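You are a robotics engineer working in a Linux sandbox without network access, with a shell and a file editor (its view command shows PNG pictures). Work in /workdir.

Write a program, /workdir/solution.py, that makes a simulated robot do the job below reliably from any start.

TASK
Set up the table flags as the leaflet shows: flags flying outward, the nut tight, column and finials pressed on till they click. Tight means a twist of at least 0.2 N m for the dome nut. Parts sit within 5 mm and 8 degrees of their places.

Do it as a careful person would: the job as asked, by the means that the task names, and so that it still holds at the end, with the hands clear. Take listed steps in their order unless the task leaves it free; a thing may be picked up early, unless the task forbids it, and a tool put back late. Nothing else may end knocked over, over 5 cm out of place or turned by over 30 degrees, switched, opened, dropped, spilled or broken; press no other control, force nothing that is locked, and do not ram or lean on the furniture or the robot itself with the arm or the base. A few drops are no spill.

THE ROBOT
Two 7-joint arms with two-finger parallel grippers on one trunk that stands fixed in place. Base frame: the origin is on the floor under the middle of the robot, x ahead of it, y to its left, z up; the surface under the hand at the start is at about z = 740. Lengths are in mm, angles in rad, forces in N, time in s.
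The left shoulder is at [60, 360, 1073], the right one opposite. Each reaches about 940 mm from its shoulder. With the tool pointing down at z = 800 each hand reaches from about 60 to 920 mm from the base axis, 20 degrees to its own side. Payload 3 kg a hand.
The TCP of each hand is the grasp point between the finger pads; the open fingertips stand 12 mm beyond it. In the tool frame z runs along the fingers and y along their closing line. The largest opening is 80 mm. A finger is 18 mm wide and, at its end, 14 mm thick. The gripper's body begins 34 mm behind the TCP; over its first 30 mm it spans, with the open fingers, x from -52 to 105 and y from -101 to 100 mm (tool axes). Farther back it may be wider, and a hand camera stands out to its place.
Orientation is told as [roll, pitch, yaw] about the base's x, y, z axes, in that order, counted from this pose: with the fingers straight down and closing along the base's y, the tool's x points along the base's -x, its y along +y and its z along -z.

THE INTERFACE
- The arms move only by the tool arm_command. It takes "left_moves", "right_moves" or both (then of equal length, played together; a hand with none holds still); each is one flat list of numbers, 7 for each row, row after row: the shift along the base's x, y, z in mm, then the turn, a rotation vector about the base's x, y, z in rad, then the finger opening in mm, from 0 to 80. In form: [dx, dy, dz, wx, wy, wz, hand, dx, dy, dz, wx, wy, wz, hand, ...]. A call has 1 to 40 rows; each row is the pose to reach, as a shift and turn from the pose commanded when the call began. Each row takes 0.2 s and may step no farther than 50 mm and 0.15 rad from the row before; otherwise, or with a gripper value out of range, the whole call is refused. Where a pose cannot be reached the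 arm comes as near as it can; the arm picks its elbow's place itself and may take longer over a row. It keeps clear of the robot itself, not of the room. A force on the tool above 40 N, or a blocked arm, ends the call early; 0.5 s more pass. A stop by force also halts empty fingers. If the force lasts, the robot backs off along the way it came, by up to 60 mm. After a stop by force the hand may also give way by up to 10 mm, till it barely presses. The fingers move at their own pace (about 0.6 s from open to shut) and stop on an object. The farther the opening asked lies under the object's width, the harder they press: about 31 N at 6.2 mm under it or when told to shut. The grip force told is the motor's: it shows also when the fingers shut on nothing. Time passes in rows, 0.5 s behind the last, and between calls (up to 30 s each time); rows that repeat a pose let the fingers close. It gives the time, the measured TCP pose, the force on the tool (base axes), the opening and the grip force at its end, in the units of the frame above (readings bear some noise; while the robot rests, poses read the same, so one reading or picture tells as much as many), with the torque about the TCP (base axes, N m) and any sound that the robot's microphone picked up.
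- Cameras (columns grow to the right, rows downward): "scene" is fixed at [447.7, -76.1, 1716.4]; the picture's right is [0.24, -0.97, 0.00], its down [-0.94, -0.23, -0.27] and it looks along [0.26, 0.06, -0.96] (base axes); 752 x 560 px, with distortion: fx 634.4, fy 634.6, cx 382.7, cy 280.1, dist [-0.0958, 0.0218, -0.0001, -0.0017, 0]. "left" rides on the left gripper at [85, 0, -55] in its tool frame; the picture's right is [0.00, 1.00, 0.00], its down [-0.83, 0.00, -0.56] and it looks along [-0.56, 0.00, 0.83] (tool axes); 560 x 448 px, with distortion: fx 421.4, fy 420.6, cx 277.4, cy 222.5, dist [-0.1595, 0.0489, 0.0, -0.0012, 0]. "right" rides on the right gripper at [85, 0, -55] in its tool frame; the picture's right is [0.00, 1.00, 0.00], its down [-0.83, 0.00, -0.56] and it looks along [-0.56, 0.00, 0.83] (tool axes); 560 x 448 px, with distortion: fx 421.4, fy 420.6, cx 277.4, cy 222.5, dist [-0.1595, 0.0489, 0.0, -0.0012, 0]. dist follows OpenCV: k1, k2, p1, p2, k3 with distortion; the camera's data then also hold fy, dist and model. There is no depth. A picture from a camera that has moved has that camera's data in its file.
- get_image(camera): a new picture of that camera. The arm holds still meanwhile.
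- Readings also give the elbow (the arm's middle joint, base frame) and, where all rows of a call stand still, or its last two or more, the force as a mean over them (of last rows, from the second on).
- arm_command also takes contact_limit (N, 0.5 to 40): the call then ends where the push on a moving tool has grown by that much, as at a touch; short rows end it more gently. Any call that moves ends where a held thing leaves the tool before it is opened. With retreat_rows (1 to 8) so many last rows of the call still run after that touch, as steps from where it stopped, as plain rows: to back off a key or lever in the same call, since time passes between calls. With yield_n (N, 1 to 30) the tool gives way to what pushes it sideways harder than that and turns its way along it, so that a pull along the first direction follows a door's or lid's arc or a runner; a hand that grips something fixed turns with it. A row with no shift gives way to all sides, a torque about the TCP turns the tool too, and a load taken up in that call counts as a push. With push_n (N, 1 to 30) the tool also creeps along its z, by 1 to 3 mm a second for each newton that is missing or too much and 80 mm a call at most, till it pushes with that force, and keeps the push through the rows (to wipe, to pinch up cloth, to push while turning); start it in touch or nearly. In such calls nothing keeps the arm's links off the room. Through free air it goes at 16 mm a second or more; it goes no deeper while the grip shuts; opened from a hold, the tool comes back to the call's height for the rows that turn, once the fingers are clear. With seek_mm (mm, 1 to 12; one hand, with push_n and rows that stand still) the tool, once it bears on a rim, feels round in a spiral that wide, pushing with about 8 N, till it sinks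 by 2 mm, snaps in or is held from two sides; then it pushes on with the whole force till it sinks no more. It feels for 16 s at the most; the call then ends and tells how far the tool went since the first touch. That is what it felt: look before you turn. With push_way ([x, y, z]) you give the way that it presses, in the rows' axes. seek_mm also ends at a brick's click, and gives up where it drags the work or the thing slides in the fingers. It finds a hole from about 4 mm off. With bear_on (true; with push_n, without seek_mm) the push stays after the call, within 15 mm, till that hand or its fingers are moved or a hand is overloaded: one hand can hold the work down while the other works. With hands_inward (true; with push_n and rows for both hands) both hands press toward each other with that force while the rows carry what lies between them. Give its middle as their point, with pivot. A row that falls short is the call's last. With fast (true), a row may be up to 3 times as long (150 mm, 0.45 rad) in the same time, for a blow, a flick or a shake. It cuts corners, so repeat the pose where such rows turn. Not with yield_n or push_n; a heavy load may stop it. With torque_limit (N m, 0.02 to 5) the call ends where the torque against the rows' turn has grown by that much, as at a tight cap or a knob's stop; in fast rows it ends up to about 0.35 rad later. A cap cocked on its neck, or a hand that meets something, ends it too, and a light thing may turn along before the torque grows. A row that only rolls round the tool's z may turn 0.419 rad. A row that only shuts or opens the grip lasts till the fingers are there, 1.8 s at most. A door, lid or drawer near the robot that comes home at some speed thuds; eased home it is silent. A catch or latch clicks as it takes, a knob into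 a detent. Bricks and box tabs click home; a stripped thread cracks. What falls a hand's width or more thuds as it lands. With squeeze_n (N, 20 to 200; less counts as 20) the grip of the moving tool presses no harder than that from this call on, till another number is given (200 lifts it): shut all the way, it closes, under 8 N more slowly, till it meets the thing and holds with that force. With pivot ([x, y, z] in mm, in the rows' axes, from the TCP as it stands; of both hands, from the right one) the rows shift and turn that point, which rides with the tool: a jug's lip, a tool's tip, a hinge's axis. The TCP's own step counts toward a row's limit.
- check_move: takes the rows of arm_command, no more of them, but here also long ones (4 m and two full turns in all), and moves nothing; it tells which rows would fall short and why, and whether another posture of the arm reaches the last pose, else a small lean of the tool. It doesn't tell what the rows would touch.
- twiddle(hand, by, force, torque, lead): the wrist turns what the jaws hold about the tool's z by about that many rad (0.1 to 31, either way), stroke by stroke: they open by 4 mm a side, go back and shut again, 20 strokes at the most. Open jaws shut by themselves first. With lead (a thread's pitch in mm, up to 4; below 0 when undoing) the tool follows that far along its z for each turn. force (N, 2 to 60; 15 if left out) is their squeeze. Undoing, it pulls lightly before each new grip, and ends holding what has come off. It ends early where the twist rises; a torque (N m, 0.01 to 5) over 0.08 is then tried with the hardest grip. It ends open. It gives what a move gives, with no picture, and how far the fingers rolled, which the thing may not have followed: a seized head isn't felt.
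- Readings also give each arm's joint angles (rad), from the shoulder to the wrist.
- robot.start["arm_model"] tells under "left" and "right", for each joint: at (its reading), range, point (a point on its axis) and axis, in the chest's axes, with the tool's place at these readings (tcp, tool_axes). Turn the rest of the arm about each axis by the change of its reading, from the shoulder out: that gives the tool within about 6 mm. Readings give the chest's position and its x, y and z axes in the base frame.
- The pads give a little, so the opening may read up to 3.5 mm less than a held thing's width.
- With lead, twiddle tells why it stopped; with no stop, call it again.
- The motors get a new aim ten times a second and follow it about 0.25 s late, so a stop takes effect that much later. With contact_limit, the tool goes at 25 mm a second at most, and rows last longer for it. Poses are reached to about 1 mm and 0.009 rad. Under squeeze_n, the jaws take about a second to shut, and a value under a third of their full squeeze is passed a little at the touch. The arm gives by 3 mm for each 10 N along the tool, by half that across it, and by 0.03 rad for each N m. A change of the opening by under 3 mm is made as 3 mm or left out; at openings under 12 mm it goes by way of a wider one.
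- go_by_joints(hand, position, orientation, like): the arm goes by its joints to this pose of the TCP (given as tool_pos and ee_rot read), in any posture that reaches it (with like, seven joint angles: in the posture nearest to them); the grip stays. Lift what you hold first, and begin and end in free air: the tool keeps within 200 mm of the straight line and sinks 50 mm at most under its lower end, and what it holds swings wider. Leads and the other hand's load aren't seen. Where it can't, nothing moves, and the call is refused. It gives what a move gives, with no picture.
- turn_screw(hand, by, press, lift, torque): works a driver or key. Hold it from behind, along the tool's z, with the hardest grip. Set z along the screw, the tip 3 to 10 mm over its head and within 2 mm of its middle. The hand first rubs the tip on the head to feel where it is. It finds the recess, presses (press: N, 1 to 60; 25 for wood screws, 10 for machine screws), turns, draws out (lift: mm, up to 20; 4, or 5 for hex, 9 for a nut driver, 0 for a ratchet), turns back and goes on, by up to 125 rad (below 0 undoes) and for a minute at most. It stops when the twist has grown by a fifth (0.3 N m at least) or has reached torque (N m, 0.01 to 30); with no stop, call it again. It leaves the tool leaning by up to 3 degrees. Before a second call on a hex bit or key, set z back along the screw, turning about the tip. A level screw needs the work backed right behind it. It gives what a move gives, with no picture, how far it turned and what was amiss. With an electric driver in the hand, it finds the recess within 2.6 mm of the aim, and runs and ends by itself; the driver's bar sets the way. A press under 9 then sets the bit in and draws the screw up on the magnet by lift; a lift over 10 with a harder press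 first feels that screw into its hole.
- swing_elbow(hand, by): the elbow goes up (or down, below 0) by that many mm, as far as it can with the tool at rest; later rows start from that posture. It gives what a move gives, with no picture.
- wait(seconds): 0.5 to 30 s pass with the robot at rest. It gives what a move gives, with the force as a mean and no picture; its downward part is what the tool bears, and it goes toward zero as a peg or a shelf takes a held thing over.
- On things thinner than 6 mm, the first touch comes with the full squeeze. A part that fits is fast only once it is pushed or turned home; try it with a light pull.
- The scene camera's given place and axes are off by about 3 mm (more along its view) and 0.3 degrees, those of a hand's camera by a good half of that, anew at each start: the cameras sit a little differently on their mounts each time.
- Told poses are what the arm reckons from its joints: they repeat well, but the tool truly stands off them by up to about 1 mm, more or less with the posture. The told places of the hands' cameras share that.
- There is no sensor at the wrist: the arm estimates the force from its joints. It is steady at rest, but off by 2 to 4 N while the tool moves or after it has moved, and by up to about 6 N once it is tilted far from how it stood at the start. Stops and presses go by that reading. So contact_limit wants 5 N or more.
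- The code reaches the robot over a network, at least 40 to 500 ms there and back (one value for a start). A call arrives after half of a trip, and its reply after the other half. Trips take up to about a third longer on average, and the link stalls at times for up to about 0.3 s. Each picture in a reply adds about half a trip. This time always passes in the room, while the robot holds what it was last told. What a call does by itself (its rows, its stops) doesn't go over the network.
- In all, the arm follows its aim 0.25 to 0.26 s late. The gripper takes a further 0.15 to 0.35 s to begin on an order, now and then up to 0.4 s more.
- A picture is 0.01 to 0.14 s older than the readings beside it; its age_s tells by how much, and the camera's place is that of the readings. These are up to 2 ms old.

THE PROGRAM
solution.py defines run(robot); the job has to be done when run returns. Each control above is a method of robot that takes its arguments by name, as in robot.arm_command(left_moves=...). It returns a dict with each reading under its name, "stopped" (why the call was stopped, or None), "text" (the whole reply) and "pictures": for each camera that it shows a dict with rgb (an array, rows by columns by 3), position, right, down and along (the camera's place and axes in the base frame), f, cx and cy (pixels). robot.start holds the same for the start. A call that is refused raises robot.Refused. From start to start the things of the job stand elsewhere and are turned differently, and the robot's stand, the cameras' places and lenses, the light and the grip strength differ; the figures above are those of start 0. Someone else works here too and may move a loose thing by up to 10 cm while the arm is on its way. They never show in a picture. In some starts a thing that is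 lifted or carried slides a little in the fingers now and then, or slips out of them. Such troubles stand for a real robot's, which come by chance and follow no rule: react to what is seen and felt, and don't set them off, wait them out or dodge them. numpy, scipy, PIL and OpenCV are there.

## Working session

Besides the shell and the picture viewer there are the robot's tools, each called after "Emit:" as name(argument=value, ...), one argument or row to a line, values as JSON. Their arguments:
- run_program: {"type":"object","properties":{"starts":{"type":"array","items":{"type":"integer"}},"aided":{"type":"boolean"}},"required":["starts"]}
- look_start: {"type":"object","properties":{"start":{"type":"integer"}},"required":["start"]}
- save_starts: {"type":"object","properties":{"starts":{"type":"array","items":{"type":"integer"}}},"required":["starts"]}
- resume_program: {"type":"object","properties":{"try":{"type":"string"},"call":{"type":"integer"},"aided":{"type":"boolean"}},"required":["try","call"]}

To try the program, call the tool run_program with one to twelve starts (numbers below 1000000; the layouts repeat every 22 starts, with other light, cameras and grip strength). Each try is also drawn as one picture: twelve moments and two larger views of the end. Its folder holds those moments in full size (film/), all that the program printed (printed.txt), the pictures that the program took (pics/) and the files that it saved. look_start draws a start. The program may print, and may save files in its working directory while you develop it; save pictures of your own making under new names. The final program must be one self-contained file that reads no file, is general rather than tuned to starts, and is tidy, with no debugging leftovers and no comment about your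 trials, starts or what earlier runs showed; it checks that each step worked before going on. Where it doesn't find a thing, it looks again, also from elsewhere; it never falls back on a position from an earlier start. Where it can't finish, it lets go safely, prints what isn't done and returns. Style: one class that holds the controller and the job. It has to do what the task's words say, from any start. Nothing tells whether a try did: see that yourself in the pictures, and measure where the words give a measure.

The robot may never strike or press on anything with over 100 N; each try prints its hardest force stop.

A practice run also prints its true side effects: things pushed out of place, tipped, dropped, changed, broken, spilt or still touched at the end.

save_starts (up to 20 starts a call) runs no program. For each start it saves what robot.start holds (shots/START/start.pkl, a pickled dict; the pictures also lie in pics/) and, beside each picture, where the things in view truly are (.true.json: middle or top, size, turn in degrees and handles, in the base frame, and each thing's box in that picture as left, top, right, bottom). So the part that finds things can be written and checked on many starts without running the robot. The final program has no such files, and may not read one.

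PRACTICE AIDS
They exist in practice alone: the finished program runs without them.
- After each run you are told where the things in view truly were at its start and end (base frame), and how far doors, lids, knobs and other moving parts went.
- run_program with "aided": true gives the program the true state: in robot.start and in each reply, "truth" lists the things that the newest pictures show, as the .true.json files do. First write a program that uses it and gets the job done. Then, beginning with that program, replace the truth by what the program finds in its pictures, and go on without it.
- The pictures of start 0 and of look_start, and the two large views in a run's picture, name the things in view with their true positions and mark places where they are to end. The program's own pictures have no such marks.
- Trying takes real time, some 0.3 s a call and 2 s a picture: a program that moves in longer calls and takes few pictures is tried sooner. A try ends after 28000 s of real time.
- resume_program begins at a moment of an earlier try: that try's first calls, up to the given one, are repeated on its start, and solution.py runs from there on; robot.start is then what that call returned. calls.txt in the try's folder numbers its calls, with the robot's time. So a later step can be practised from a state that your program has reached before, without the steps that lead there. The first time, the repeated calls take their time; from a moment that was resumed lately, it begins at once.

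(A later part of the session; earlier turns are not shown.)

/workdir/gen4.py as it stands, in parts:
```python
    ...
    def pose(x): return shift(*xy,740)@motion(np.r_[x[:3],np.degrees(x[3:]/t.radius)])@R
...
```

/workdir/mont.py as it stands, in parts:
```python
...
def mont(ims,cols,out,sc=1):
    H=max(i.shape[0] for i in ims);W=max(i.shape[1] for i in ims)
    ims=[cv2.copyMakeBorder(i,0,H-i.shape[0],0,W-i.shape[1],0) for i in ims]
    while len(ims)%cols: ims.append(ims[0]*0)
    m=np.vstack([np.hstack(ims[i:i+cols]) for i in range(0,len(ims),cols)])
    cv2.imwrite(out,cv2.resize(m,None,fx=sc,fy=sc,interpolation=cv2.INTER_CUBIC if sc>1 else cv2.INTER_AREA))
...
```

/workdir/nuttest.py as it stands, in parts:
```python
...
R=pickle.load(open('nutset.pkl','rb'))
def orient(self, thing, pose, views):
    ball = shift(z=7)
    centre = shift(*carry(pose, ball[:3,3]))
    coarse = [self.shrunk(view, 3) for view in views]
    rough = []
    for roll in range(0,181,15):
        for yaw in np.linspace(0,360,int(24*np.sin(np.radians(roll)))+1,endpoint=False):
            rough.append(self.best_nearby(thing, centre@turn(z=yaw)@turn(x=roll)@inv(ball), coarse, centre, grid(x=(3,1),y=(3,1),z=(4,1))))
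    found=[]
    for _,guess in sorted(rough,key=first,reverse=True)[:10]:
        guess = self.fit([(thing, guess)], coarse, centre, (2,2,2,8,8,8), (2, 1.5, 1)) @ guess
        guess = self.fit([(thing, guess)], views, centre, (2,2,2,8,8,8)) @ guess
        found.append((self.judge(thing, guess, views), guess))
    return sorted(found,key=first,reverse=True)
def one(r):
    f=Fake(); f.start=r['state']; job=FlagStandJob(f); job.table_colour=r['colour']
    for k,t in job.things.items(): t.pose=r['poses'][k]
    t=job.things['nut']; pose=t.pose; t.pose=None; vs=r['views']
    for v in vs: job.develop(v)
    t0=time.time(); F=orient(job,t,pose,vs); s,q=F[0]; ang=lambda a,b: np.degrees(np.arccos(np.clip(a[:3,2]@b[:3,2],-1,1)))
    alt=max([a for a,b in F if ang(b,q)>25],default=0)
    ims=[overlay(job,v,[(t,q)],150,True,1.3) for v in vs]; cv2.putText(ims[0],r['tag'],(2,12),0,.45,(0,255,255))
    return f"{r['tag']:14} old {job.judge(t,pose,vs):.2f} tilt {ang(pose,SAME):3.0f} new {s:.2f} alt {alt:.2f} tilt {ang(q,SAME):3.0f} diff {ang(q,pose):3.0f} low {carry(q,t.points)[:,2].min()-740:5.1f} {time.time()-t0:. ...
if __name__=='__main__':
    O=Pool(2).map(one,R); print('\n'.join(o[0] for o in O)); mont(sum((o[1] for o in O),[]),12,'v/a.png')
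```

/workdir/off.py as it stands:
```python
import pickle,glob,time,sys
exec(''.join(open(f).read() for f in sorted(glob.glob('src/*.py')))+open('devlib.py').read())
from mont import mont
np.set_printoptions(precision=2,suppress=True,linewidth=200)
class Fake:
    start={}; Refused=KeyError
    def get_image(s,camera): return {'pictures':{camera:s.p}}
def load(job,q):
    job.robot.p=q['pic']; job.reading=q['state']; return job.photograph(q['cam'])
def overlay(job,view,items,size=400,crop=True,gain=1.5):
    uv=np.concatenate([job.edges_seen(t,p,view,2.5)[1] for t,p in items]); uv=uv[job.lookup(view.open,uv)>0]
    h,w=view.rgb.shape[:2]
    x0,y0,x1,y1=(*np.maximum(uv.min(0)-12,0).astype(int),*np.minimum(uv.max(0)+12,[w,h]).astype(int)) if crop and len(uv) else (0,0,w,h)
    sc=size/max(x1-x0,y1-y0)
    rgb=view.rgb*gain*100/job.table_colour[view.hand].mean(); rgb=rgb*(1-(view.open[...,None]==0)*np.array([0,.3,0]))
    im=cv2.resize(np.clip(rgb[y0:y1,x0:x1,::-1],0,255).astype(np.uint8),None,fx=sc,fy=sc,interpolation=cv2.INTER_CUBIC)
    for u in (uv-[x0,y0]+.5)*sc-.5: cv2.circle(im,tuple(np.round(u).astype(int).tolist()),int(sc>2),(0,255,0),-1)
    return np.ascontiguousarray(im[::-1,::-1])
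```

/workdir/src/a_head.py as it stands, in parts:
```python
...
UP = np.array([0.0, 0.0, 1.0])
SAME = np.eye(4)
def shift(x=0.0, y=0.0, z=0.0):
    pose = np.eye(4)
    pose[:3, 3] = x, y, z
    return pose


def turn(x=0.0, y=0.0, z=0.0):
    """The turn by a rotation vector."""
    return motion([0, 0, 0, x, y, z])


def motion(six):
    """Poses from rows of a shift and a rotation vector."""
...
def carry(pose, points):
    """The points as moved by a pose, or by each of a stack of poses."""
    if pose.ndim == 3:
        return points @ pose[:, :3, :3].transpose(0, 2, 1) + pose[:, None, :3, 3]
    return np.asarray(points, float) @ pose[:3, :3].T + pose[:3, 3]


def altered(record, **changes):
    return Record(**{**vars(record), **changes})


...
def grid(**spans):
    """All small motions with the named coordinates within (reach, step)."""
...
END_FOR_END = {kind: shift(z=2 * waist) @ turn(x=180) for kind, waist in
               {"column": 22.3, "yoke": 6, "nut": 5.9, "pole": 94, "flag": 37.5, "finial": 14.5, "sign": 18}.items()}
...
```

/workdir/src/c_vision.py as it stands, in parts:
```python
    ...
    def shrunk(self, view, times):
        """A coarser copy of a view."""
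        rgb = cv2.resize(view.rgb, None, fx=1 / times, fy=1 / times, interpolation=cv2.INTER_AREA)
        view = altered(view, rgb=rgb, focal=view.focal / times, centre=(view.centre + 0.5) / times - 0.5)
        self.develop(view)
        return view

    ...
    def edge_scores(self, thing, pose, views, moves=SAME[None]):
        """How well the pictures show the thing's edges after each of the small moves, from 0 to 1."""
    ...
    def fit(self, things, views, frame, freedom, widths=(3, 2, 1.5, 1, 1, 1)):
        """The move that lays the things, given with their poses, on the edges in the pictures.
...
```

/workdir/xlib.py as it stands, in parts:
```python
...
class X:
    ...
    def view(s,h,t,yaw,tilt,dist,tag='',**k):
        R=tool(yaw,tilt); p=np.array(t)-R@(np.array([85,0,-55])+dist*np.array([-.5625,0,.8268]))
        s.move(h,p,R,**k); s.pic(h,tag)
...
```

View /workdir/v/a.png

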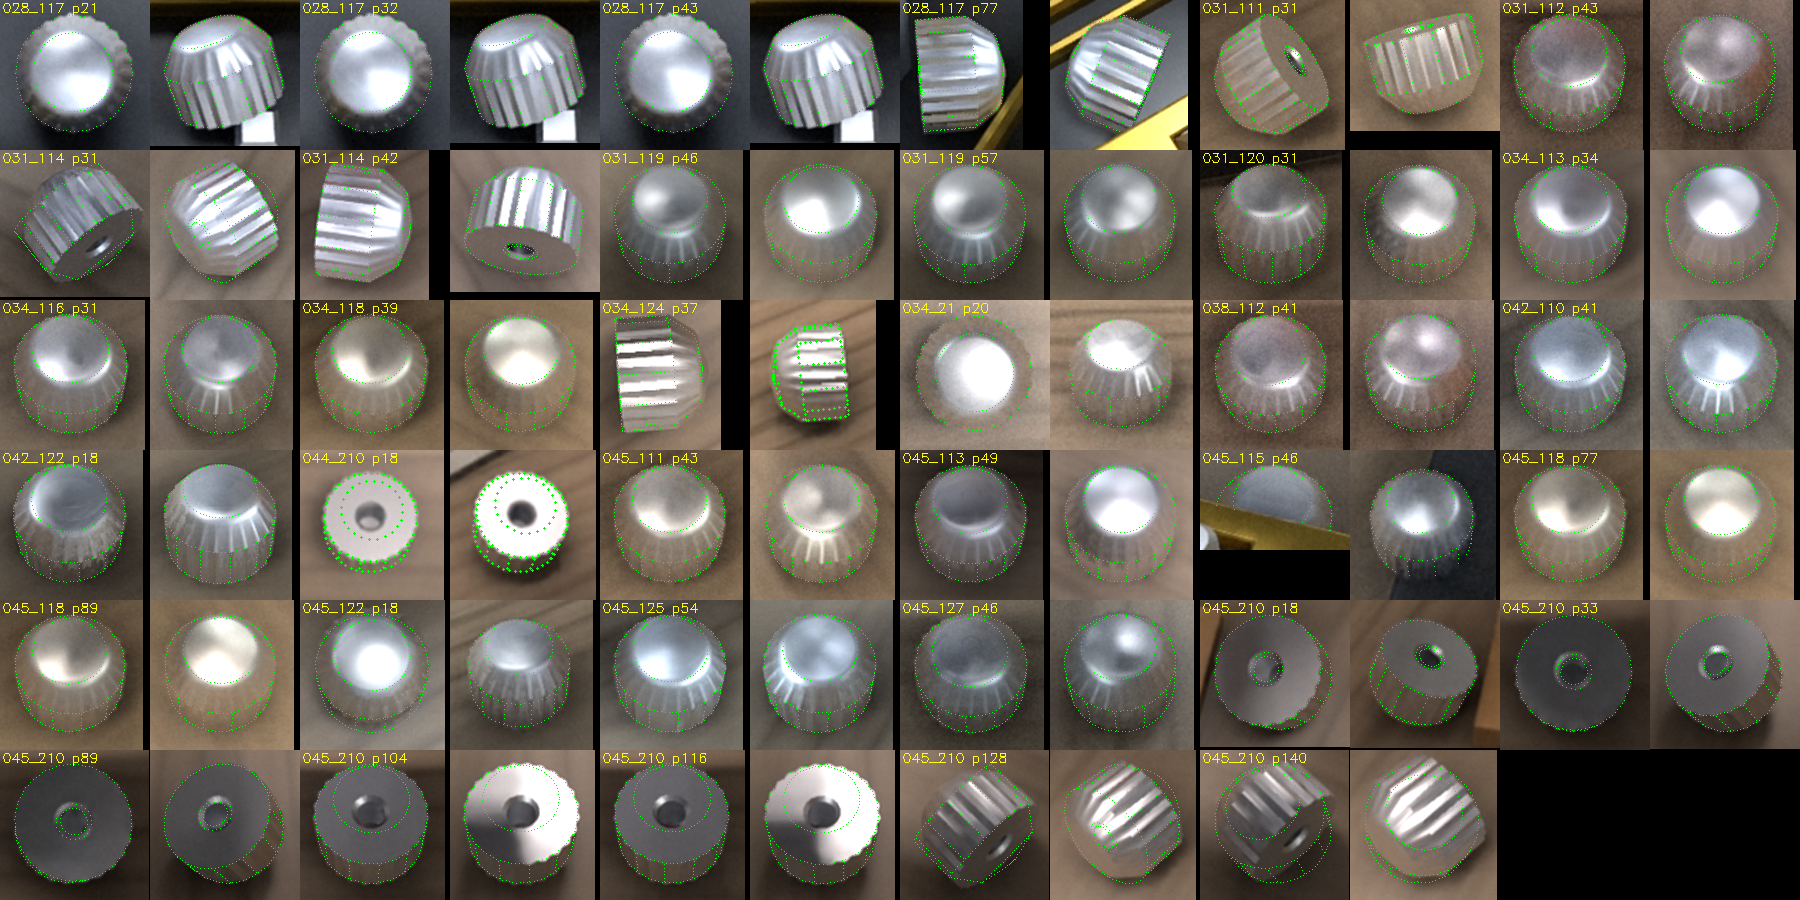

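```bash
cd /workdir && export OMP_NUM_THREADS=1 OPENBLAS_NUM_THREADS=1 MALLOC_TRIM_THRESHOLD_=1000000000 MALLOC_MMAP_THRESHOLD_=1000000000 && python3 - <<'E'
s=open('nuttest.py').read()
a=s.index("    found=[]"); b=s.index("def one")
s=s[:a]+'''    found=[]
    for _,guess in sorted(rough,key=first,reverse=True)[:10]:
        guess = self.fit([(thing, guess)], coarse, centre, (2,2,2,8,8,8), (2, 1.5, 1)) @ guess
        for guess in (guess, guess@END_FOR_END['nut']):
            guess = self.fit([(thing, guess)], views, centre, (2,2,2,8,8,8)) @ guess
            found.append((self.edge_scores(thing, guess, views+coarse)[0], guess))
    return sorted(found,key=first,reverse=True)
'''+s[b:]
s=s.replace("grid(x=(3,1),y=(3,1),z=(4,1))","grid(x=(4,1),y=(4,1),z=(6,1))")
s=s.replace("O=Pool(2).map(one,R);","O=Pool(2).map(one,R); pickle.dump(O,open('o.pkl','wb'));")
open('nuttest.py','w').write(s)
E
python3 nuttest.py | cut -c1-15,24-
```

```text
028_117 p21     tilt 139 new 0.48 alt 0.35 tilt  40 diff 111 low  16.4 7s
028_117 p32     tilt 126 new 0.49 alt 0.39 tilt  40 diff 106 low  17.5 6s
028_117 p43     tilt 126 new 0.50 alt 0.38 tilt  40 diff 109 low  17.8 7s
028_117 p77     tilt 126 new 0.49 alt 0.39 tilt  90 diff  83 low  18.4 7s
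031_111 p31     tilt 126 new 0.36 alt 0.26 tilt 126 diff   0 low  -0.2 7s
031_112 p43     tilt   0 new 0.37 alt 0.29 tilt   3 diff   3 low  -1.8 6s
031_114 p31     tilt  93 new 0.30 alt 0.28 tilt 106 diff  13 low   0.0 6s
031_114 p42     tilt  89 new 0.34 alt 0.30 tilt  89 diff   0 low  -0.1 6s
031_119 p46     tilt   0 new 0.31 alt 0.23 tilt   1 diff   1 low  -1.3 7s
031_119 p57     tilt   0 new 0.34 alt 0.27 tilt   1 diff   1 low  -1.2 7s
031_120 p31     tilt   0 new 0.34 alt 0.27 tilt   2 diff   2 low   0.2 6s
034_113 p34     tilt   0 new 0.37 alt 0.28 tilt   1 diff   1 low  -1.0 6s
034_116 p31     tilt   0 new 0.36 alt 0.27 tilt   0 diff   0 low  -0.1 6s
034_118 p39     tilt   1 new 0.39 alt 0.31 tilt   1 diff   1 low  -1.6 7s
034_124 p37     tilt  90 new 0.34 alt 0.27 tilt  95 diff   5 low  -0.3 6s
034_21 p20      tilt   0 new 0.34 alt 0.30 tilt   3 diff   3 low  -1.0 6s
038_112 p41     tilt   0 new 0.35 alt 0.29 tilt   4 diff   4 low  -2.0 6s
042_110 p41     tilt   0 new 0.37 alt 0.26 tilt   1 diff   1 low  -0.3 6s
042_122 p18     tilt   0 new 0.40 alt 0.30 tilt   1 diff   1 low  -0.4 7s
044_210 p18     tilt 167 new 0.62 alt 0.60 tilt  20 diff 173 low   3.1 6s
045_111 p43     tilt   0 new 0.39 alt 0.29 tilt   0 diff   0 low  -0.8 6s
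045_113 p49     tilt   1 new 0.39 alt 0.31 tilt   1 diff   1 low  -1.6 7s
045_115 p46     tilt   0 new 0.46 alt 0.39 tilt   2 diff   2 low  17.2 6s
045_118 p77     tilt   0 new 0.37 alt 0.29 tilt   1 diff   1 low  -1.6 7s
045_118 p89     tilt   0 new 0.37 alt 0.29 tilt   0 diff   0 low  -1.4 7s
045_122 p18     tilt   0 new 0.33 alt 0.30 tilt   9 diff   9 low  -3.4 7s
045_125 p54     tilt   0 new 0.42 alt 0.33 tilt   1 diff   1 low  -0.6 7s
045_127 p46     tilt   0 new 0.30 alt 0.24 tilt   4 diff   4 low  -2.3 7s
045_210 p18     tilt 176 new 0.42 alt 0.41 tilt 161 diff  18 low  -1.8 7s
045_210 p33     tilt  20 new 0.46 alt 0.44 tilt 160 diff 180 low  -1.8 7s
045_210 p89     tilt 160 new 0.46 alt 0.43 tilt 160 diff   1 low  -1.8 7s
045_210 p104    tilt 133 new 0.49 alt 0.47 tilt   0 diff 133 low   6.9 8s
045_210 p116    tilt 126 new 0.50 alt 0.49 tilt   1 diff 127 low   7.0 7s
045_210 p128    tilt  22 new 0.26 alt 0.25 tilt 106 diff 124 low  -0.7 7s
045_210 p140    tilt  22 new 0.25 alt 0.25 tilt  13 diff  12 low  -1.0 6s
```

```bash
cd /workdir && export OMP_NUM_THREADS=1 OPENBLAS_NUM_THREADS=1 MALLOC_TRIM_THRESHOLD_=1000000000 MALLOC_MMAP_THRESHOLD_=1000000000 && python3 - <<'E'
s=open('nuttest.py').read()
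a=s.index("def orient"); b=s.index("def one")
s=s[:a]+'''def orient(self, thing, pose, views):
    def scores(pose, views, moves=SAME[None]):
        open_to = [view for view in views if carry(inv(pose), view.pose[:3, 3])[2] < -30]
        return self.edge_scores(thing, pose, views, moves) + 0.3 * self.edge_scores(hole, pose, open_to, moves)
    hole = altered(thing, solids=thing.solids[2:3])
    centre = shift(*carry(pose, 7*UP))
    coarse = [self.shrunk(view, 3) for view in views]
    rough, moves = [], motion(grid(x=(4,1),y=(4,1),z=(6,1)))
    for roll in range(0,181,18):
        for yaw in np.linspace(0,360,int(30*np.sin(np.radians(roll)))+1,endpoint=False):
            guess = centre@turn(z=yaw)@turn(x=roll)@shift(z=-7)
            s = scores(guess, coarse, moves)
            rough.append((s.max(), moves[s.argmax()]@guess))
    found=[]
    for _,guess in sorted(rough,key=first,reverse=True)[:12]:
        guess = self.fit([(thing, guess)], views, centre, (2,2,2,8,8,8)) @ guess
        found.append((scores(guess, views+coarse)[0], guess))
    return sorted(found,key=first,reverse=True)
'''+s[b:]
s=s.replace("mont(sum((o[1] for o in O),[]),12,","mont(sum((o[1] for o in O if int(o[0].split('tilt')[2].split()[0])>4),[]),10,").replace("],150,True","],190,True")
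open('nuttest.py','w').write(s)
E
python3 nuttest.py | cut -c1-15,24-
```

```text
028_117 p21     tilt 139 new 0.48 alt 0.39 tilt  40 diff 111 low  16.4 7s
028_117 p32     tilt 126 new 0.50 alt 0.42 tilt  40 diff 108 low  17.5 7s
028_117 p43     tilt 126 new 0.50 alt 0.39 tilt  40 diff 109 low  17.8 8s
028_117 p77     tilt 126 new 0.48 alt 0.38 tilt  89 diff  82 low  18.1 7s
031_111 p31     tilt 126 new 0.45 alt 0.28 tilt 126 diff   0 low  -0.1 8s
031_112 p43     tilt   0 new 0.37 alt 0.30 tilt   0 diff   0 low  -0.7 6s
031_114 p31     tilt  93 new 0.39 alt 0.29 tilt  90 diff 176 low  -0.7 6s
031_114 p42     tilt  89 new 0.41 alt 0.31 tilt  90 diff   2 low  -0.3 8s
031_119 p46     tilt   0 new 0.38 alt 0.35 tilt 145 diff 145 low  -7.4 7s
031_119 p57     tilt   0 new 0.34 alt 0.29 tilt   2 diff   2 low  -1.2 7s
031_120 p31     tilt   0 new 0.33 alt 0.31 tilt   2 diff   2 low   0.2 7s
034_113 p34     tilt   0 new 0.38 alt 0.32 tilt   2 diff   2 low  -1.7 6s
034_116 p31     tilt   0 new 0.36 alt 0.31 tilt   0 diff   0 low  -0.1 6s
034_118 p39     tilt   1 new 0.39 alt 0.38 tilt   1 diff   0 low  -1.4 7s
034_124 p37     tilt  90 new 0.30 alt 0.28 tilt  98 diff   8 low  -1.9 6s
034_21 p20      tilt   0 new 0.33 alt 0.29 tilt 162 diff 162 low  -7.8 6s
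038_112 p41     tilt   0 new 0.34 alt 0.30 tilt   2 diff   2 low  -1.2 7s
042_110 p41     tilt   0 new 0.36 alt 0.32 tilt   0 diff   0 low  -0.2 6s
042_122 p18     tilt   0 new 0.40 alt 0.32 tilt   1 diff   1 low  -0.5 7s
044_210 p18     tilt 167 new 0.80 alt 0.62 tilt 161 diff   6 low  -1.1 7s
045_111 p43     tilt   0 new 0.39 alt 0.31 tilt   1 diff   1 low  -0.8 7s
045_113 p49     tilt   1 new 0.39 alt 0.38 tilt 167 diff 167 low  -9.5 7s
045_115 p46     tilt   0 new 0.45 alt 0.42 tilt   5 diff   5 low  16.2 7s
045_118 p77     tilt   0 new 0.39 alt 0.37 tilt 147 diff 147 low  -9.5 6s
045_118 p89     tilt   0 new 0.39 alt 0.37 tilt 158 diff 158 low  -9.2 8s
045_122 p18     tilt   0 new 0.42 alt 0.35 tilt 170 diff 170 low  -8.8 7s
045_125 p54     tilt   0 new 0.39 alt 0.33 tilt   1 diff   1 low  -0.7 7s
045_127 p46     tilt   0 new 0.30 alt 0.26 tilt   2 diff   2 low  -1.2 7s
045_210 p18     tilt 176 new 0.55 alt 0.43 tilt 161 diff  18 low  -1.9 6s
045_210 p33     tilt  20 new 0.50 alt 0.44 tilt 161 diff 178 low  -1.7 8s
045_210 p89     tilt 160 new 0.50 alt 0.43 tilt 161 diff   1 low  -1.7 7s
045_210 p104    tilt 133 new 0.57 alt 0.48 tilt 180 diff  48 low  -1.1 6s
045_210 p116    tilt 126 new 0.59 alt 0.49 tilt 180 diff  54 low  -1.0 6s
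045_210 p128    tilt  22 new 0.31 alt 0.26 tilt  90 diff  73 low  -1.2 6s
045_210 p140    tilt  22 new 0.33 alt 0.26 tilt  90 diff  74 low  -1.9 5s
```

View /workdir/v/a.png

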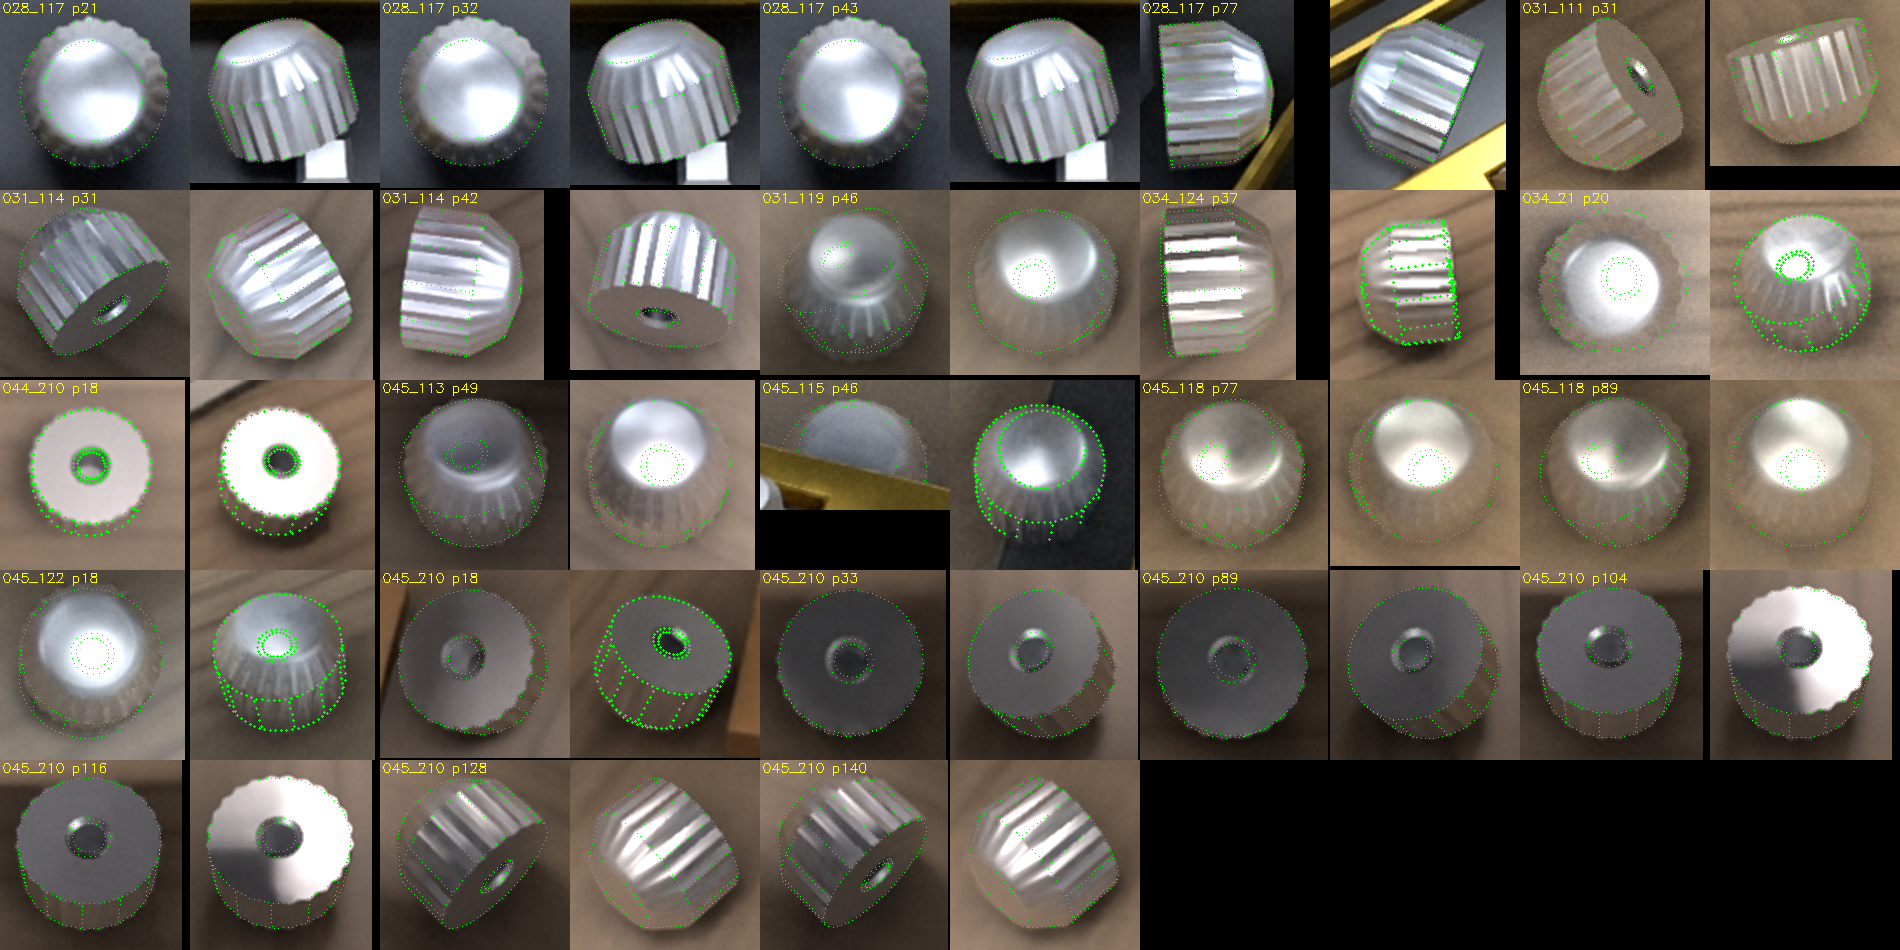

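```bash
cd /workdir && grep -n -A8 "^    \[387 p96" runs/045_start210/log.txt | cut -c1-170 | head -14; cat src/d_room.py
```

```text
378:    [387 p96 t1242] refresh(nut, [rec,rec]) -> True  nut s=0.14 err [ 1.4 -1.8  0.1] -0.4
379:    [387 p96 t1242] feel(right, [ 612.4 -250.6  757.1]/-45, 10, 4) -> False  [0.4, -1.1, 0.3] 0.03 36.5 0.1 [ 612.7 -250.5  756.7]
380-    [388 p96 t1244] set_fingers(right, 0) -> None  [0.3, -1.2, 0.8] 0.05 24.4 41.0 [ 612.5 -250.8  757. ]
381-   ! 390 ['stopped in row 5 (right hand): the held thing left the tool; the commanded pose is now the measured one']
382-PRINT the nut slipped out of the fingers
383-    [390 p96 t1248] set_fingers(right, 16) -> None  [0.5, -1.4, -0.8] 0.03 16.0 0.0 [ 612.6 -250.6  766.8]
384-    [391 p96 t1249] feel(right, [ 612.6 -250.7  811.8]/-45, 10, 5) -> False  [0.2, -1.7, -1.3] 0.11 16.0 0.1 [ 612.3 -250.7  811.6]
385-[392 p96 t1252] survey()
386-[392 p96 t1252] sweep()
387-    [396 p96 t1264] set_fingers(left, 80) -> None  [-1.0, -0.4, 0.9] -0.08 80.0 0.0 [ 509.9  299.7 1089.7]

    # ------------------------------------------------------------ room and reach

    def known(self, but=()):
        return [t for t in self.things.values() if t.pose is not None and all(t is not other for other in but)]

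    def obstacles(self, but=()):
        """Points on all known things, and on a fence before whatever stands to the left of the kit."""
        clouds = [carry(t.pose, t.points) for t in self.known(but)]
        edge = max([450] + [carry(t.pose, t.points)[:, 1].max() + 30 for t in self.known() if t.kind == "holder"])
        fence = np.r_[grid(x=(200, 20), z=(90, 15))[:, :3] + [820, edge, TABLE + 90],
                      grid(x=(200, 20), y=(80, 20))[:, :3] + [820, edge + 80, TABLE + 180]]
        return np.asfortranarray(np.concatenate([fence, *clouds] + ([self.giver.points] if self.giver else [])))

    def holding(self, thing):
        """The hand that holds the thing, or None."""
        return next((hand for hand in HANDS if self.held[hand] is thing), None)

    @staticmethod
    def hand_boxes(hand):
        return np.sort(HAND_BOXES * [1, SIDE[hand], 1], axis=1)

    @staticmethod
    def finger_boxes(width):
        half = width / 2
        boxes = np.array([[[-9.5, half, -7], [9.5, half + 14, 12]], [[-12, half, -34], [12, half + 27, -7]]])
        return np.r_[boxes, np.sort(boxes * [1, -1, 1], axis=1)]

    @staticmethod
    def box_gaps(points, boxes):
        """How far each point is from the nearest of the boxes; below 0 inside."""
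        out = np.array([np.maximum(boxes[:, :1, i] - points[:, i], points[:, i] - boxes[:, 1:, i]) for i in range(3)])
        return (np.sqrt(np.square(np.maximum(out, 0)).sum(0)) + np.minimum(out.max(0), 0)).min(0)

    def gaps_to(self, thing, points):
        return self.box_gaps(carry(inv(thing.pose), points), thing.boxes)

    def least_gap(self, boxes, pose, points, most=30):
        """How near the points come to the boxes at this pose, or most if they stay farther off."""
        local = pose[:3, :3].T @ (points.T - pose[:3, 3:])
        near = ((local > boxes[:, 0].min(0)[:, None] - most) & (local < boxes[:, 1].max(0)[:, None] + most)).all(0)
        return self.box_gaps(local[:, near].T, boxes).min(initial=most)

    @staticmethod
    def attitude(hand, tool):
        """The tool's lean from straight down as a rotation vector, its yaw as the wrist counts it, and its bearing."""
        axis = np.array([tool[1, 2], -tool[0, 2], 0])
        lean = unit(axis) * np.degrees(np.arctan2(norm(axis), -tool[2, 2]))
        bearing = heading(tool[:3, 3] - SHOULDER[hand])
        middle = bearing - 45 * SIDE[hand]
        return lean, middle + wrap(heading(-(turn(*-lean) @ tool)[:, 0]) - middle), bearing

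    def upright(self, hand, tool):
        """The pose without its lean."""
        return shift(*tool[:3, 3]) @ turn(z=self.attitude(hand, tool)[1]) @ DOWN

    def way(self, hand, start, goal):
        """The way between two poses as a function of its shares, with its length and its angle."""
        (lean, yaw, _), (end_lean, end_yaw, _) = self.attitude(hand, start), self.attitude(hand, goal)
        span = np.r_[goal[:3, 3] - start[:3, 3], end_lean - lean]

        def at(share):
            return motion(np.r_[start[:3, 3], lean] + share * span) @ turn(z=yaw + share * (end_yaw - yaw)) @ DOWN
        return at, norm(span[:3]), norm(span[3:]) + abs(end_yaw - yaw)

    @staticmethod
    def posture(hand, tool, roll=None):
        """How the arm stands for a pose of the tool and an angle of the last joint.

        Plans go by the angle that puts the wrist straight between shoulder and tool.
        """
        axis, flange = tool[:3, 2], carry(tool, [0, 0, -WRIST_BACK]) - SHOULDER[hand]
        across = np.array([-flange[1], flange[0], 0]) @ tool[:3, :3] / np.hypot(*flange[:2])
        angle = np.arctan2(*across[:2]) if roll is None else -SIDE[hand] * np.radians(roll)
        ahead, hinge = np.array([[-np.cos(angle), np.sin(angle)], [np.sin(angle), np.cos(angle)]]) @ tool[:3, :2].T
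        wrist = flange - WRIST_ASIDE * ahead
        stretch = norm(wrist)
        cosine = (FOREARM ** 2 + stretch ** 2 - UPPER_ARM ** 2) / (2 * FOREARM * stretch)
        splay = np.arccos(min(cosine, 1)) + np.radians(FOREARM_CRANK)
        skew = np.arcsin(wrist @ hinge / stretch)
        bend = np.arctan2(wrist @ ahead, wrist @ axis) - np.arccos(min(np.cos(splay) / np.cos(skew), 1))
        return Record(wrist=wrist + SHOULDER[hand], forearm=np.cos(bend) * axis + np.sin(bend) * ahead,
                      inward=-SIDE[hand] * hinge, stretch=stretch, bend=np.degrees(bend), swing=abs(skew) / splay,
                      roll=wrap(45 - SIDE[hand] * np.degrees(angle)) - 45,
                      sideways=abs(np.degrees(np.arcsin(across[2]))))

    def linkage(self, hand, joints):
        """The tool's pose at these joint angles in rad, and how each joint shifts and turns it."""
        model = self.robot.start["arm_model"][hand]
        pose, points, axes = shift(*self.reading["chest position"]), [], []
        for point, axis, angle in zip(model["point"], model["axis"], np.degrees(joints - model["at"])):
            points.append(carry(pose, point))
            axes.append(pose[:3, :3] @ axis)
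            pose = pose @ motion([*point, *np.multiply(angle, axis)]) @ inv(shift(*point))
        pose = pose @ np.r_[np.c_[np.transpose(model["tool_axes"]), model["tcp"]], SAME[3:]]
        return pose, np.c_[np.cross(axes, pose[:3, 3] - points), np.degrees(axes)].T

    def strain(self, hand, tool, slack=0):
        """How awkward a pose is for the arm; infinite if it is out of reach."""
        arm = self.posture(hand, tool)
        if not (230 < arm.stretch < 717.5 + slack / 2 and arm.bend > -15 - slack and arm.swing < 0.6 + slack / 50
                and arm.sideways < min(10 + max(arm.bend, 0) / 2, 40) + slack):
            return np.inf
        _, yaw, bearing = self.attitude(hand, tool)
        if abs(yaw - bearing + 45 * SIDE[hand]) > 148 + slack:
            return np.inf
        return max(0, (arm.stretch - 650) / 12, (arm.stretch - 690) / 2.5) + abs(yaw - bearing) / 90 + arm.sideways / 15

    def clearance(self, hand, tool, width, points, load=None):
        """How near the arm comes to the points or the table; the load is a held thing's boxes and grip."""
        body = self.hand_boxes(hand)
        gaps = [self.least_gap(np.r_[body, self.finger_boxes(width)], tool, points),
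                (body * tool[2, :3]).min(1).sum(1).min() + tool[2, 3] - TABLE]
        if load:
            gaps.append(self.least_gap(load[0], tool @ load[1], points))
        return min(*gaps, self.arm_gap(hand, tool, points))

    def arm_gap(self, hand, tool, points, roll=None):
        """How near wrist and forearm come to the points."""
        arm = self.posture(hand, tool, roll)
        forearm = arm.wrist - np.outer(range(0, 250, 50), arm.forearm)
        balls = np.r_[carry(tool, WRIST_BALLS), forearm, forearm + 75 * arm.inward]
        near = ((points > balls.min(0) - 90) & (points < balls.max(0) + 90)).all(1)
        return (cdist(points[near], balls) - np.repeat([51, 62, 64], 5)).min(initial=30)

    def clear_share(self, hand, goal):
        """The share of the way to a pose that the arm can go before the posture it drifts into costs it room."""
        at, length, angle = self.way(hand, self.tool[hand], goal)
        joints, points = self.joints(hand), self.obstacles(self.held.values())
        steps = int(length / 10 + angle / 1.5) + 1
        for step in range(steps):
            tool = at((step + 1) / steps)
            pose, effect = self.linkage(hand, joints)
            joints += np.linalg.pinv(effect) @ np.r_[(tool - pose)[:3, 3], rotation_vector(tool @ inv(pose))]
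            gap = self.arm_gap(hand, tool, points, np.degrees(joints[6]))
            if gap < 11 and gap < self.arm_gap(hand, tool, points) - 3:
                return max(step, 1) / steps
        return np.inf

    def is_free(self, hand, start, goal, spare_at):
        """Whether the way between two poses is within reach and has room to spare."""
        at, length, angle = self.way(hand, start, goal)
        share = 1.0
        while share > 0:
            tool = at(share)
            spare = spare_at(tool) if self.strain(hand, tool, slack=10) < np.inf else -1
            if spare < 0:
                return False
            share -= (spare + 6) / (length + 2.2 * angle + 1)
        return True

    def detours(self, hand, trees, ceiling):
        """Poses to try on the way: first those above both ends, then ones near any pose reached so far."""
        ends = [tree[0][0] for tree in trees]
        for rise, end in product((0, 16, 60, 120, 200, 280, 360), ends):
            yield shift(z=min(rise, ceiling - end[2, 3])) @ end
        random = np.random.default_rng(0)
        for _ in range(1500 if ceiling > LOW else 150):
            tree = min(trees, key=len)
            pose = tree[-1 - int(len(tree) * random.random() ** 2)][-1]
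            size = random.choice([8, 25, 70])
            lean, yaw, _ = self.attitude(hand, pose)
            place = pose[:3, 3] + size * (random.normal(size=3) + 0.6 * (UP + unit(SHOULDER[hand] - pose[:3, 3])))
            if ceiling > LOW:
                lean = lean * (1 - size / 150) + size / 10 * random.normal(size=3) * [1, 1, 0]
            place[2] = np.clip(place[2], min(end[2, 3] for end in ends), ceiling)
            yield motion([*place, *lean]) @ turn(z=yaw + size / 3 * random.normal()) @ DOWN

    def route(self, hand, start, goal, width, points, load=None, ceiling=HIGH, inside=-np.inf):
        """The poses of a free way to the goal, or None.

        Away from its ends it keeps above the small parts, and so far inside the table's edges.
        """
        corners = np.array([[0, 0, 12.0]])
        if load:
            corners = carry(load[1], [corner for box in load[0] for corner in product(*box.T)])

        def measure(tool):
            return np.array([self.clearance(hand, tool, width, points, load), carry(tool, corners)[:, 2].min() - TABLE,
                             self.inland(tool[:3, 3]) if load else 0])

        def spare_at(tool):
            wanted = [had - [1.5, 4, 8] + [0.08 * norm((tool - end)[:3, 3]), 0.5 * norm((tool - end)[:2, 3]), 0]
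                      for end, had in ends]
            return (measure(tool) - np.min([most, *wanted], 0)).min()

        def apart(pose, path):
            return norm((pose - path[-1]) * [90, 90, 90, 1])

        most, least = ([14, 75, inside], BRUSH - 2) if ceiling > LOW else ([7, 4, inside], 6)
        ends = [(end, measure(end)) for end in (start, goal)]
        if ends[1][1][0] < least:
            return None
        if norm((goal - start)[:2, 3]) < 80:
            most[1] = min(had[1] for _, had in ends) - 4
        trees = [[start]], [[goal]]
        for pose in self.detours(hand, trees, ceiling):
            joined = []
            for tree in trees:
                path = min(tree, key=partial(apart, pose))
                if self.is_free(hand, path[-1], pose, spare_at):
                    tree.append(path + [pose])
                    joined.append(tree[-1])
            if len(joined) == 2:
                ahead, path = joined[0][1:] + joined[1][-2::-1], [start]
                while ahead:
                    skip = next(i for i in reversed(range(len(ahead)))
                                if i == 0 or self.is_free(hand, path[-1], ahead[i], spare_at))
                    path.append(ahead[skip])
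                    ahead = ahead[skip + 1:]
                return path[1:]
        return None

    # --------------------------------------------------------------- choosing grips

    @staticmethod
    def spins(thing):
        """The turns that leave the gripped part of a thing as it is."""
        if thing.kind == "base":
            return [SAME]
        return [turn(z=yaw) for yaw in np.arange(0, 360, 360 if thing.kind == "sign" else max(thing.period, 15))]

    def grasps(self, thing, rough=False):
        """The ways to hold a thing, each as a cost and the tool's pose in the thing's frame.

        Rough ones do for moving a thing about the table, but not for fitting it.
        """
        yaws = {"base": (0, 90, 180, 270), "flag": (-18, 18, 162, 198), "sign": (0, 180)}.get(thing.kind, (0,))
        spots = [(0, shift(*HANDLING[thing.kind].spot) @ turn(z=yaw), 0) for yaw in yaws]
        spots += [(cost, move @ spot, 0) for cost, move in OTHER_SPOTS.get(thing.kind, ()) for _, spot, _ in spots]
        if rough:
            spots += [(4 + spot[2, 3] / 20, spot @ turn(z=yaw), 7) for spot, yaws in TIP_SPOTS.get(thing.kind, ())
                      for yaw in yaws]
        floor = 18 if thing.kind == "base" else 0
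        result = []
        for (cost, spot, corner), tilt in product(spots, np.arange(-50, 51, 2.5 if rough else 10)):
            grasp = spot @ turn(y=tilt) @ shift(corner * np.sin(np.radians(tilt)), 0, 5.5) @ DOWN
            lowest = carry(grasp, [[9.5, 0, 12], [-9.5, 0, 12]])[:, 2].min()
            grasp = shift(z=max(0, floor + 1.5 - lowest)) @ grasp
            if self.least_gap(HAND_BOXES, grasp, thing.points) > 2:
                result.append((cost + abs(tilt) / 4, grasp))
        return sorted(result, key=first)

    @staticmethod
    def side_grasps(thing, rough=False):
        """The same for a thing that lies. Rough ones leave no room for the other hand, and may take it askew."""
        lying, result = LYING[thing.kind], []
        spots = [(0, spot) for spot in lying.spots]
        if rough:
            spots = []
            for spot, yaw in product(lying.spots, (0, 180)):
                middle = carry(inv(spot), thing.middle)[0]
                spots += [(5 * abs(x - middle) / thing.radius, spot @ shift(x) @ turn(z=yaw))
                          for x in (0, *lying.shifts)]
                spots += [(5 + abs(skew) % 90 / 6 + abs(aside) / 2,
                           spot @ shift(middle) @ turn(z=yaw + skew) @ shift(aside))
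                          for skew in lying.skews for aside in ((0, -6, 6) if skew == 90 else [0])]
        most = 90 if thing.kind == "nut" else 50
        for (cost, spot), tilt in product(spots, range(-most, most + 1, 10) if rough else range(-20, 21, 5)):
            corner = 9.5 * np.sin(np.radians(tilt))
            grasp = spot @ shift(-corner * rough, 0, abs(corner) - lying.reach) @ turn(y=tilt) @ shift(z=12) @ DOWN
            if rough or abs(corner) < 0.45 * lying.reach or abs(tilt) <= 10:
                result.append((cost + (1.5 if rough else 3) * abs(corner), grasp))
        return sorted(result, key=first)

    def rough_grasps(self, thing):
        return (self.side_grasps if self.lies(thing) else self.grasps)(thing, rough=True)

    @staticmethod
    def lies(thing):
        return thing.kind in LYING and bool(thing.pose[2, 2] < 0.7)

    def opening_for(self, thing, grasp):
        if not self.lies(thing):
            return HANDLING[thing.kind].opening
        points = np.abs(carry(inv(grasp), thing.points))
        return min(round(2 * points[(points[:, 0] < 11) & (points[:, 1] < 41), 1].max(initial=0)) + 10, 80)

    def easiest(self, hand, thing, poses, grasp, points, lift, bound):
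        """The cost and the pose that suit the arm best, if it holds the thing so there and lift mm above."""
        best = bound, None
        opening = self.opening_for(thing, grasp)
        for pose in poses:
            tool = pose @ grasp
            raised = shift(*lift * self.way_up(pose)) @ tool
            tip = tool[2, 3] + 12 * tool[2, 2] - np.abs(tool[2, :2]) @ [9, opening / 2 + 10]
            strain, squeeze = 0, np.interp(tip - TABLE, (-3, 0), (15, 0), left=np.inf)
            for at in (tool, raised, tool @ shift(z=-25), (tool + raised) / 2):
                strain = max(strain, self.strain(hand, at, slack=0 if at is tool else 4))
                if strain + squeeze < best[0]:
                    gap = self.clearance(hand, at, opening, points)
                    squeeze = max(squeeze, np.interp(gap, (BRUSH, 4, 16), (24, 6, 0), left=np.inf))
                if strain + squeeze >= best[0]:
                    break
            else:
                balks = sum(norm((np.abs(tool) - np.abs(other)) * [25, 25, 25, 1]) < 10 for other in self.balked)
                balks += not self.giver and self.least_gap(self.finger_boxes(opening)[::2], tool, points) < 0
                best = min(best, (strain + squeeze + 20 * balks, pose), key=first)
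        return best

    def drawn_back(self, hand, tool, thing, opening):
        """The pose behind that of the tool at a thing, as far back as there is room."""
        points = self.obstacles([thing])
        return max((tool @ shift(z=-back) for back in (45, 35, 25)),
                   key=lambda pose: min(10, self.clearance(hand, pose, opening, points)))

    def plan(self, thing, targets, hands=HANDS, lift=20, grasps=None, ignore=()):
        """The best hand and grip to take a thing from where it is to one of the targets, or None."""
        best = Record(cost=np.inf)
        giver, here = self.giver, self.obstacles([thing])
        with self.imagining():
            self.giver = None
            there = self.obstacles([thing, *ignore])
        sources = [thing.pose @ spin for spin in self.spins(thing)]
        targets = [target @ spin for target in targets for spin in self.spins(thing)]
        if giver:
            hands = [OTHER[giver.hand]]
        elif self.holding(thing):
            hands, grasps = [self.holding(thing)], [(0, inv(thing.grip))]
        for (cost, grasp), hand in product(grasps or self.grasps(thing), hands):
            if cost >= best.cost:
                break
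            taking, source = (0, thing.pose) if self.held[hand] is thing else \
                self.easiest(hand, thing, sources, grasp, here, self.lift_out(thing), best.cost - cost)
            if source is None:
                continue
            putting, target = self.easiest(hand, thing, targets, grasp, there, lift, best.cost - cost - taking)
            if target is not None:
                best = Record(cost=cost + taking + putting, hand=hand, grasp=grasp, source=source, target=target)
        return best if best.cost < np.inf else None

    @staticmethod
    def way_up(pose):
        """The direction in which a thing is lifted."""
        return pose[:3, 2] if pose[2, 2] > 0.95 else UP

    @staticmethod
    def lift_out(thing):
        """How far a thing has to be raised to be free of what it stands in."""
        return {"pole": 36, "flag": 46, "sign": 22, "base": 9}.get(thing.kind, 12)
```

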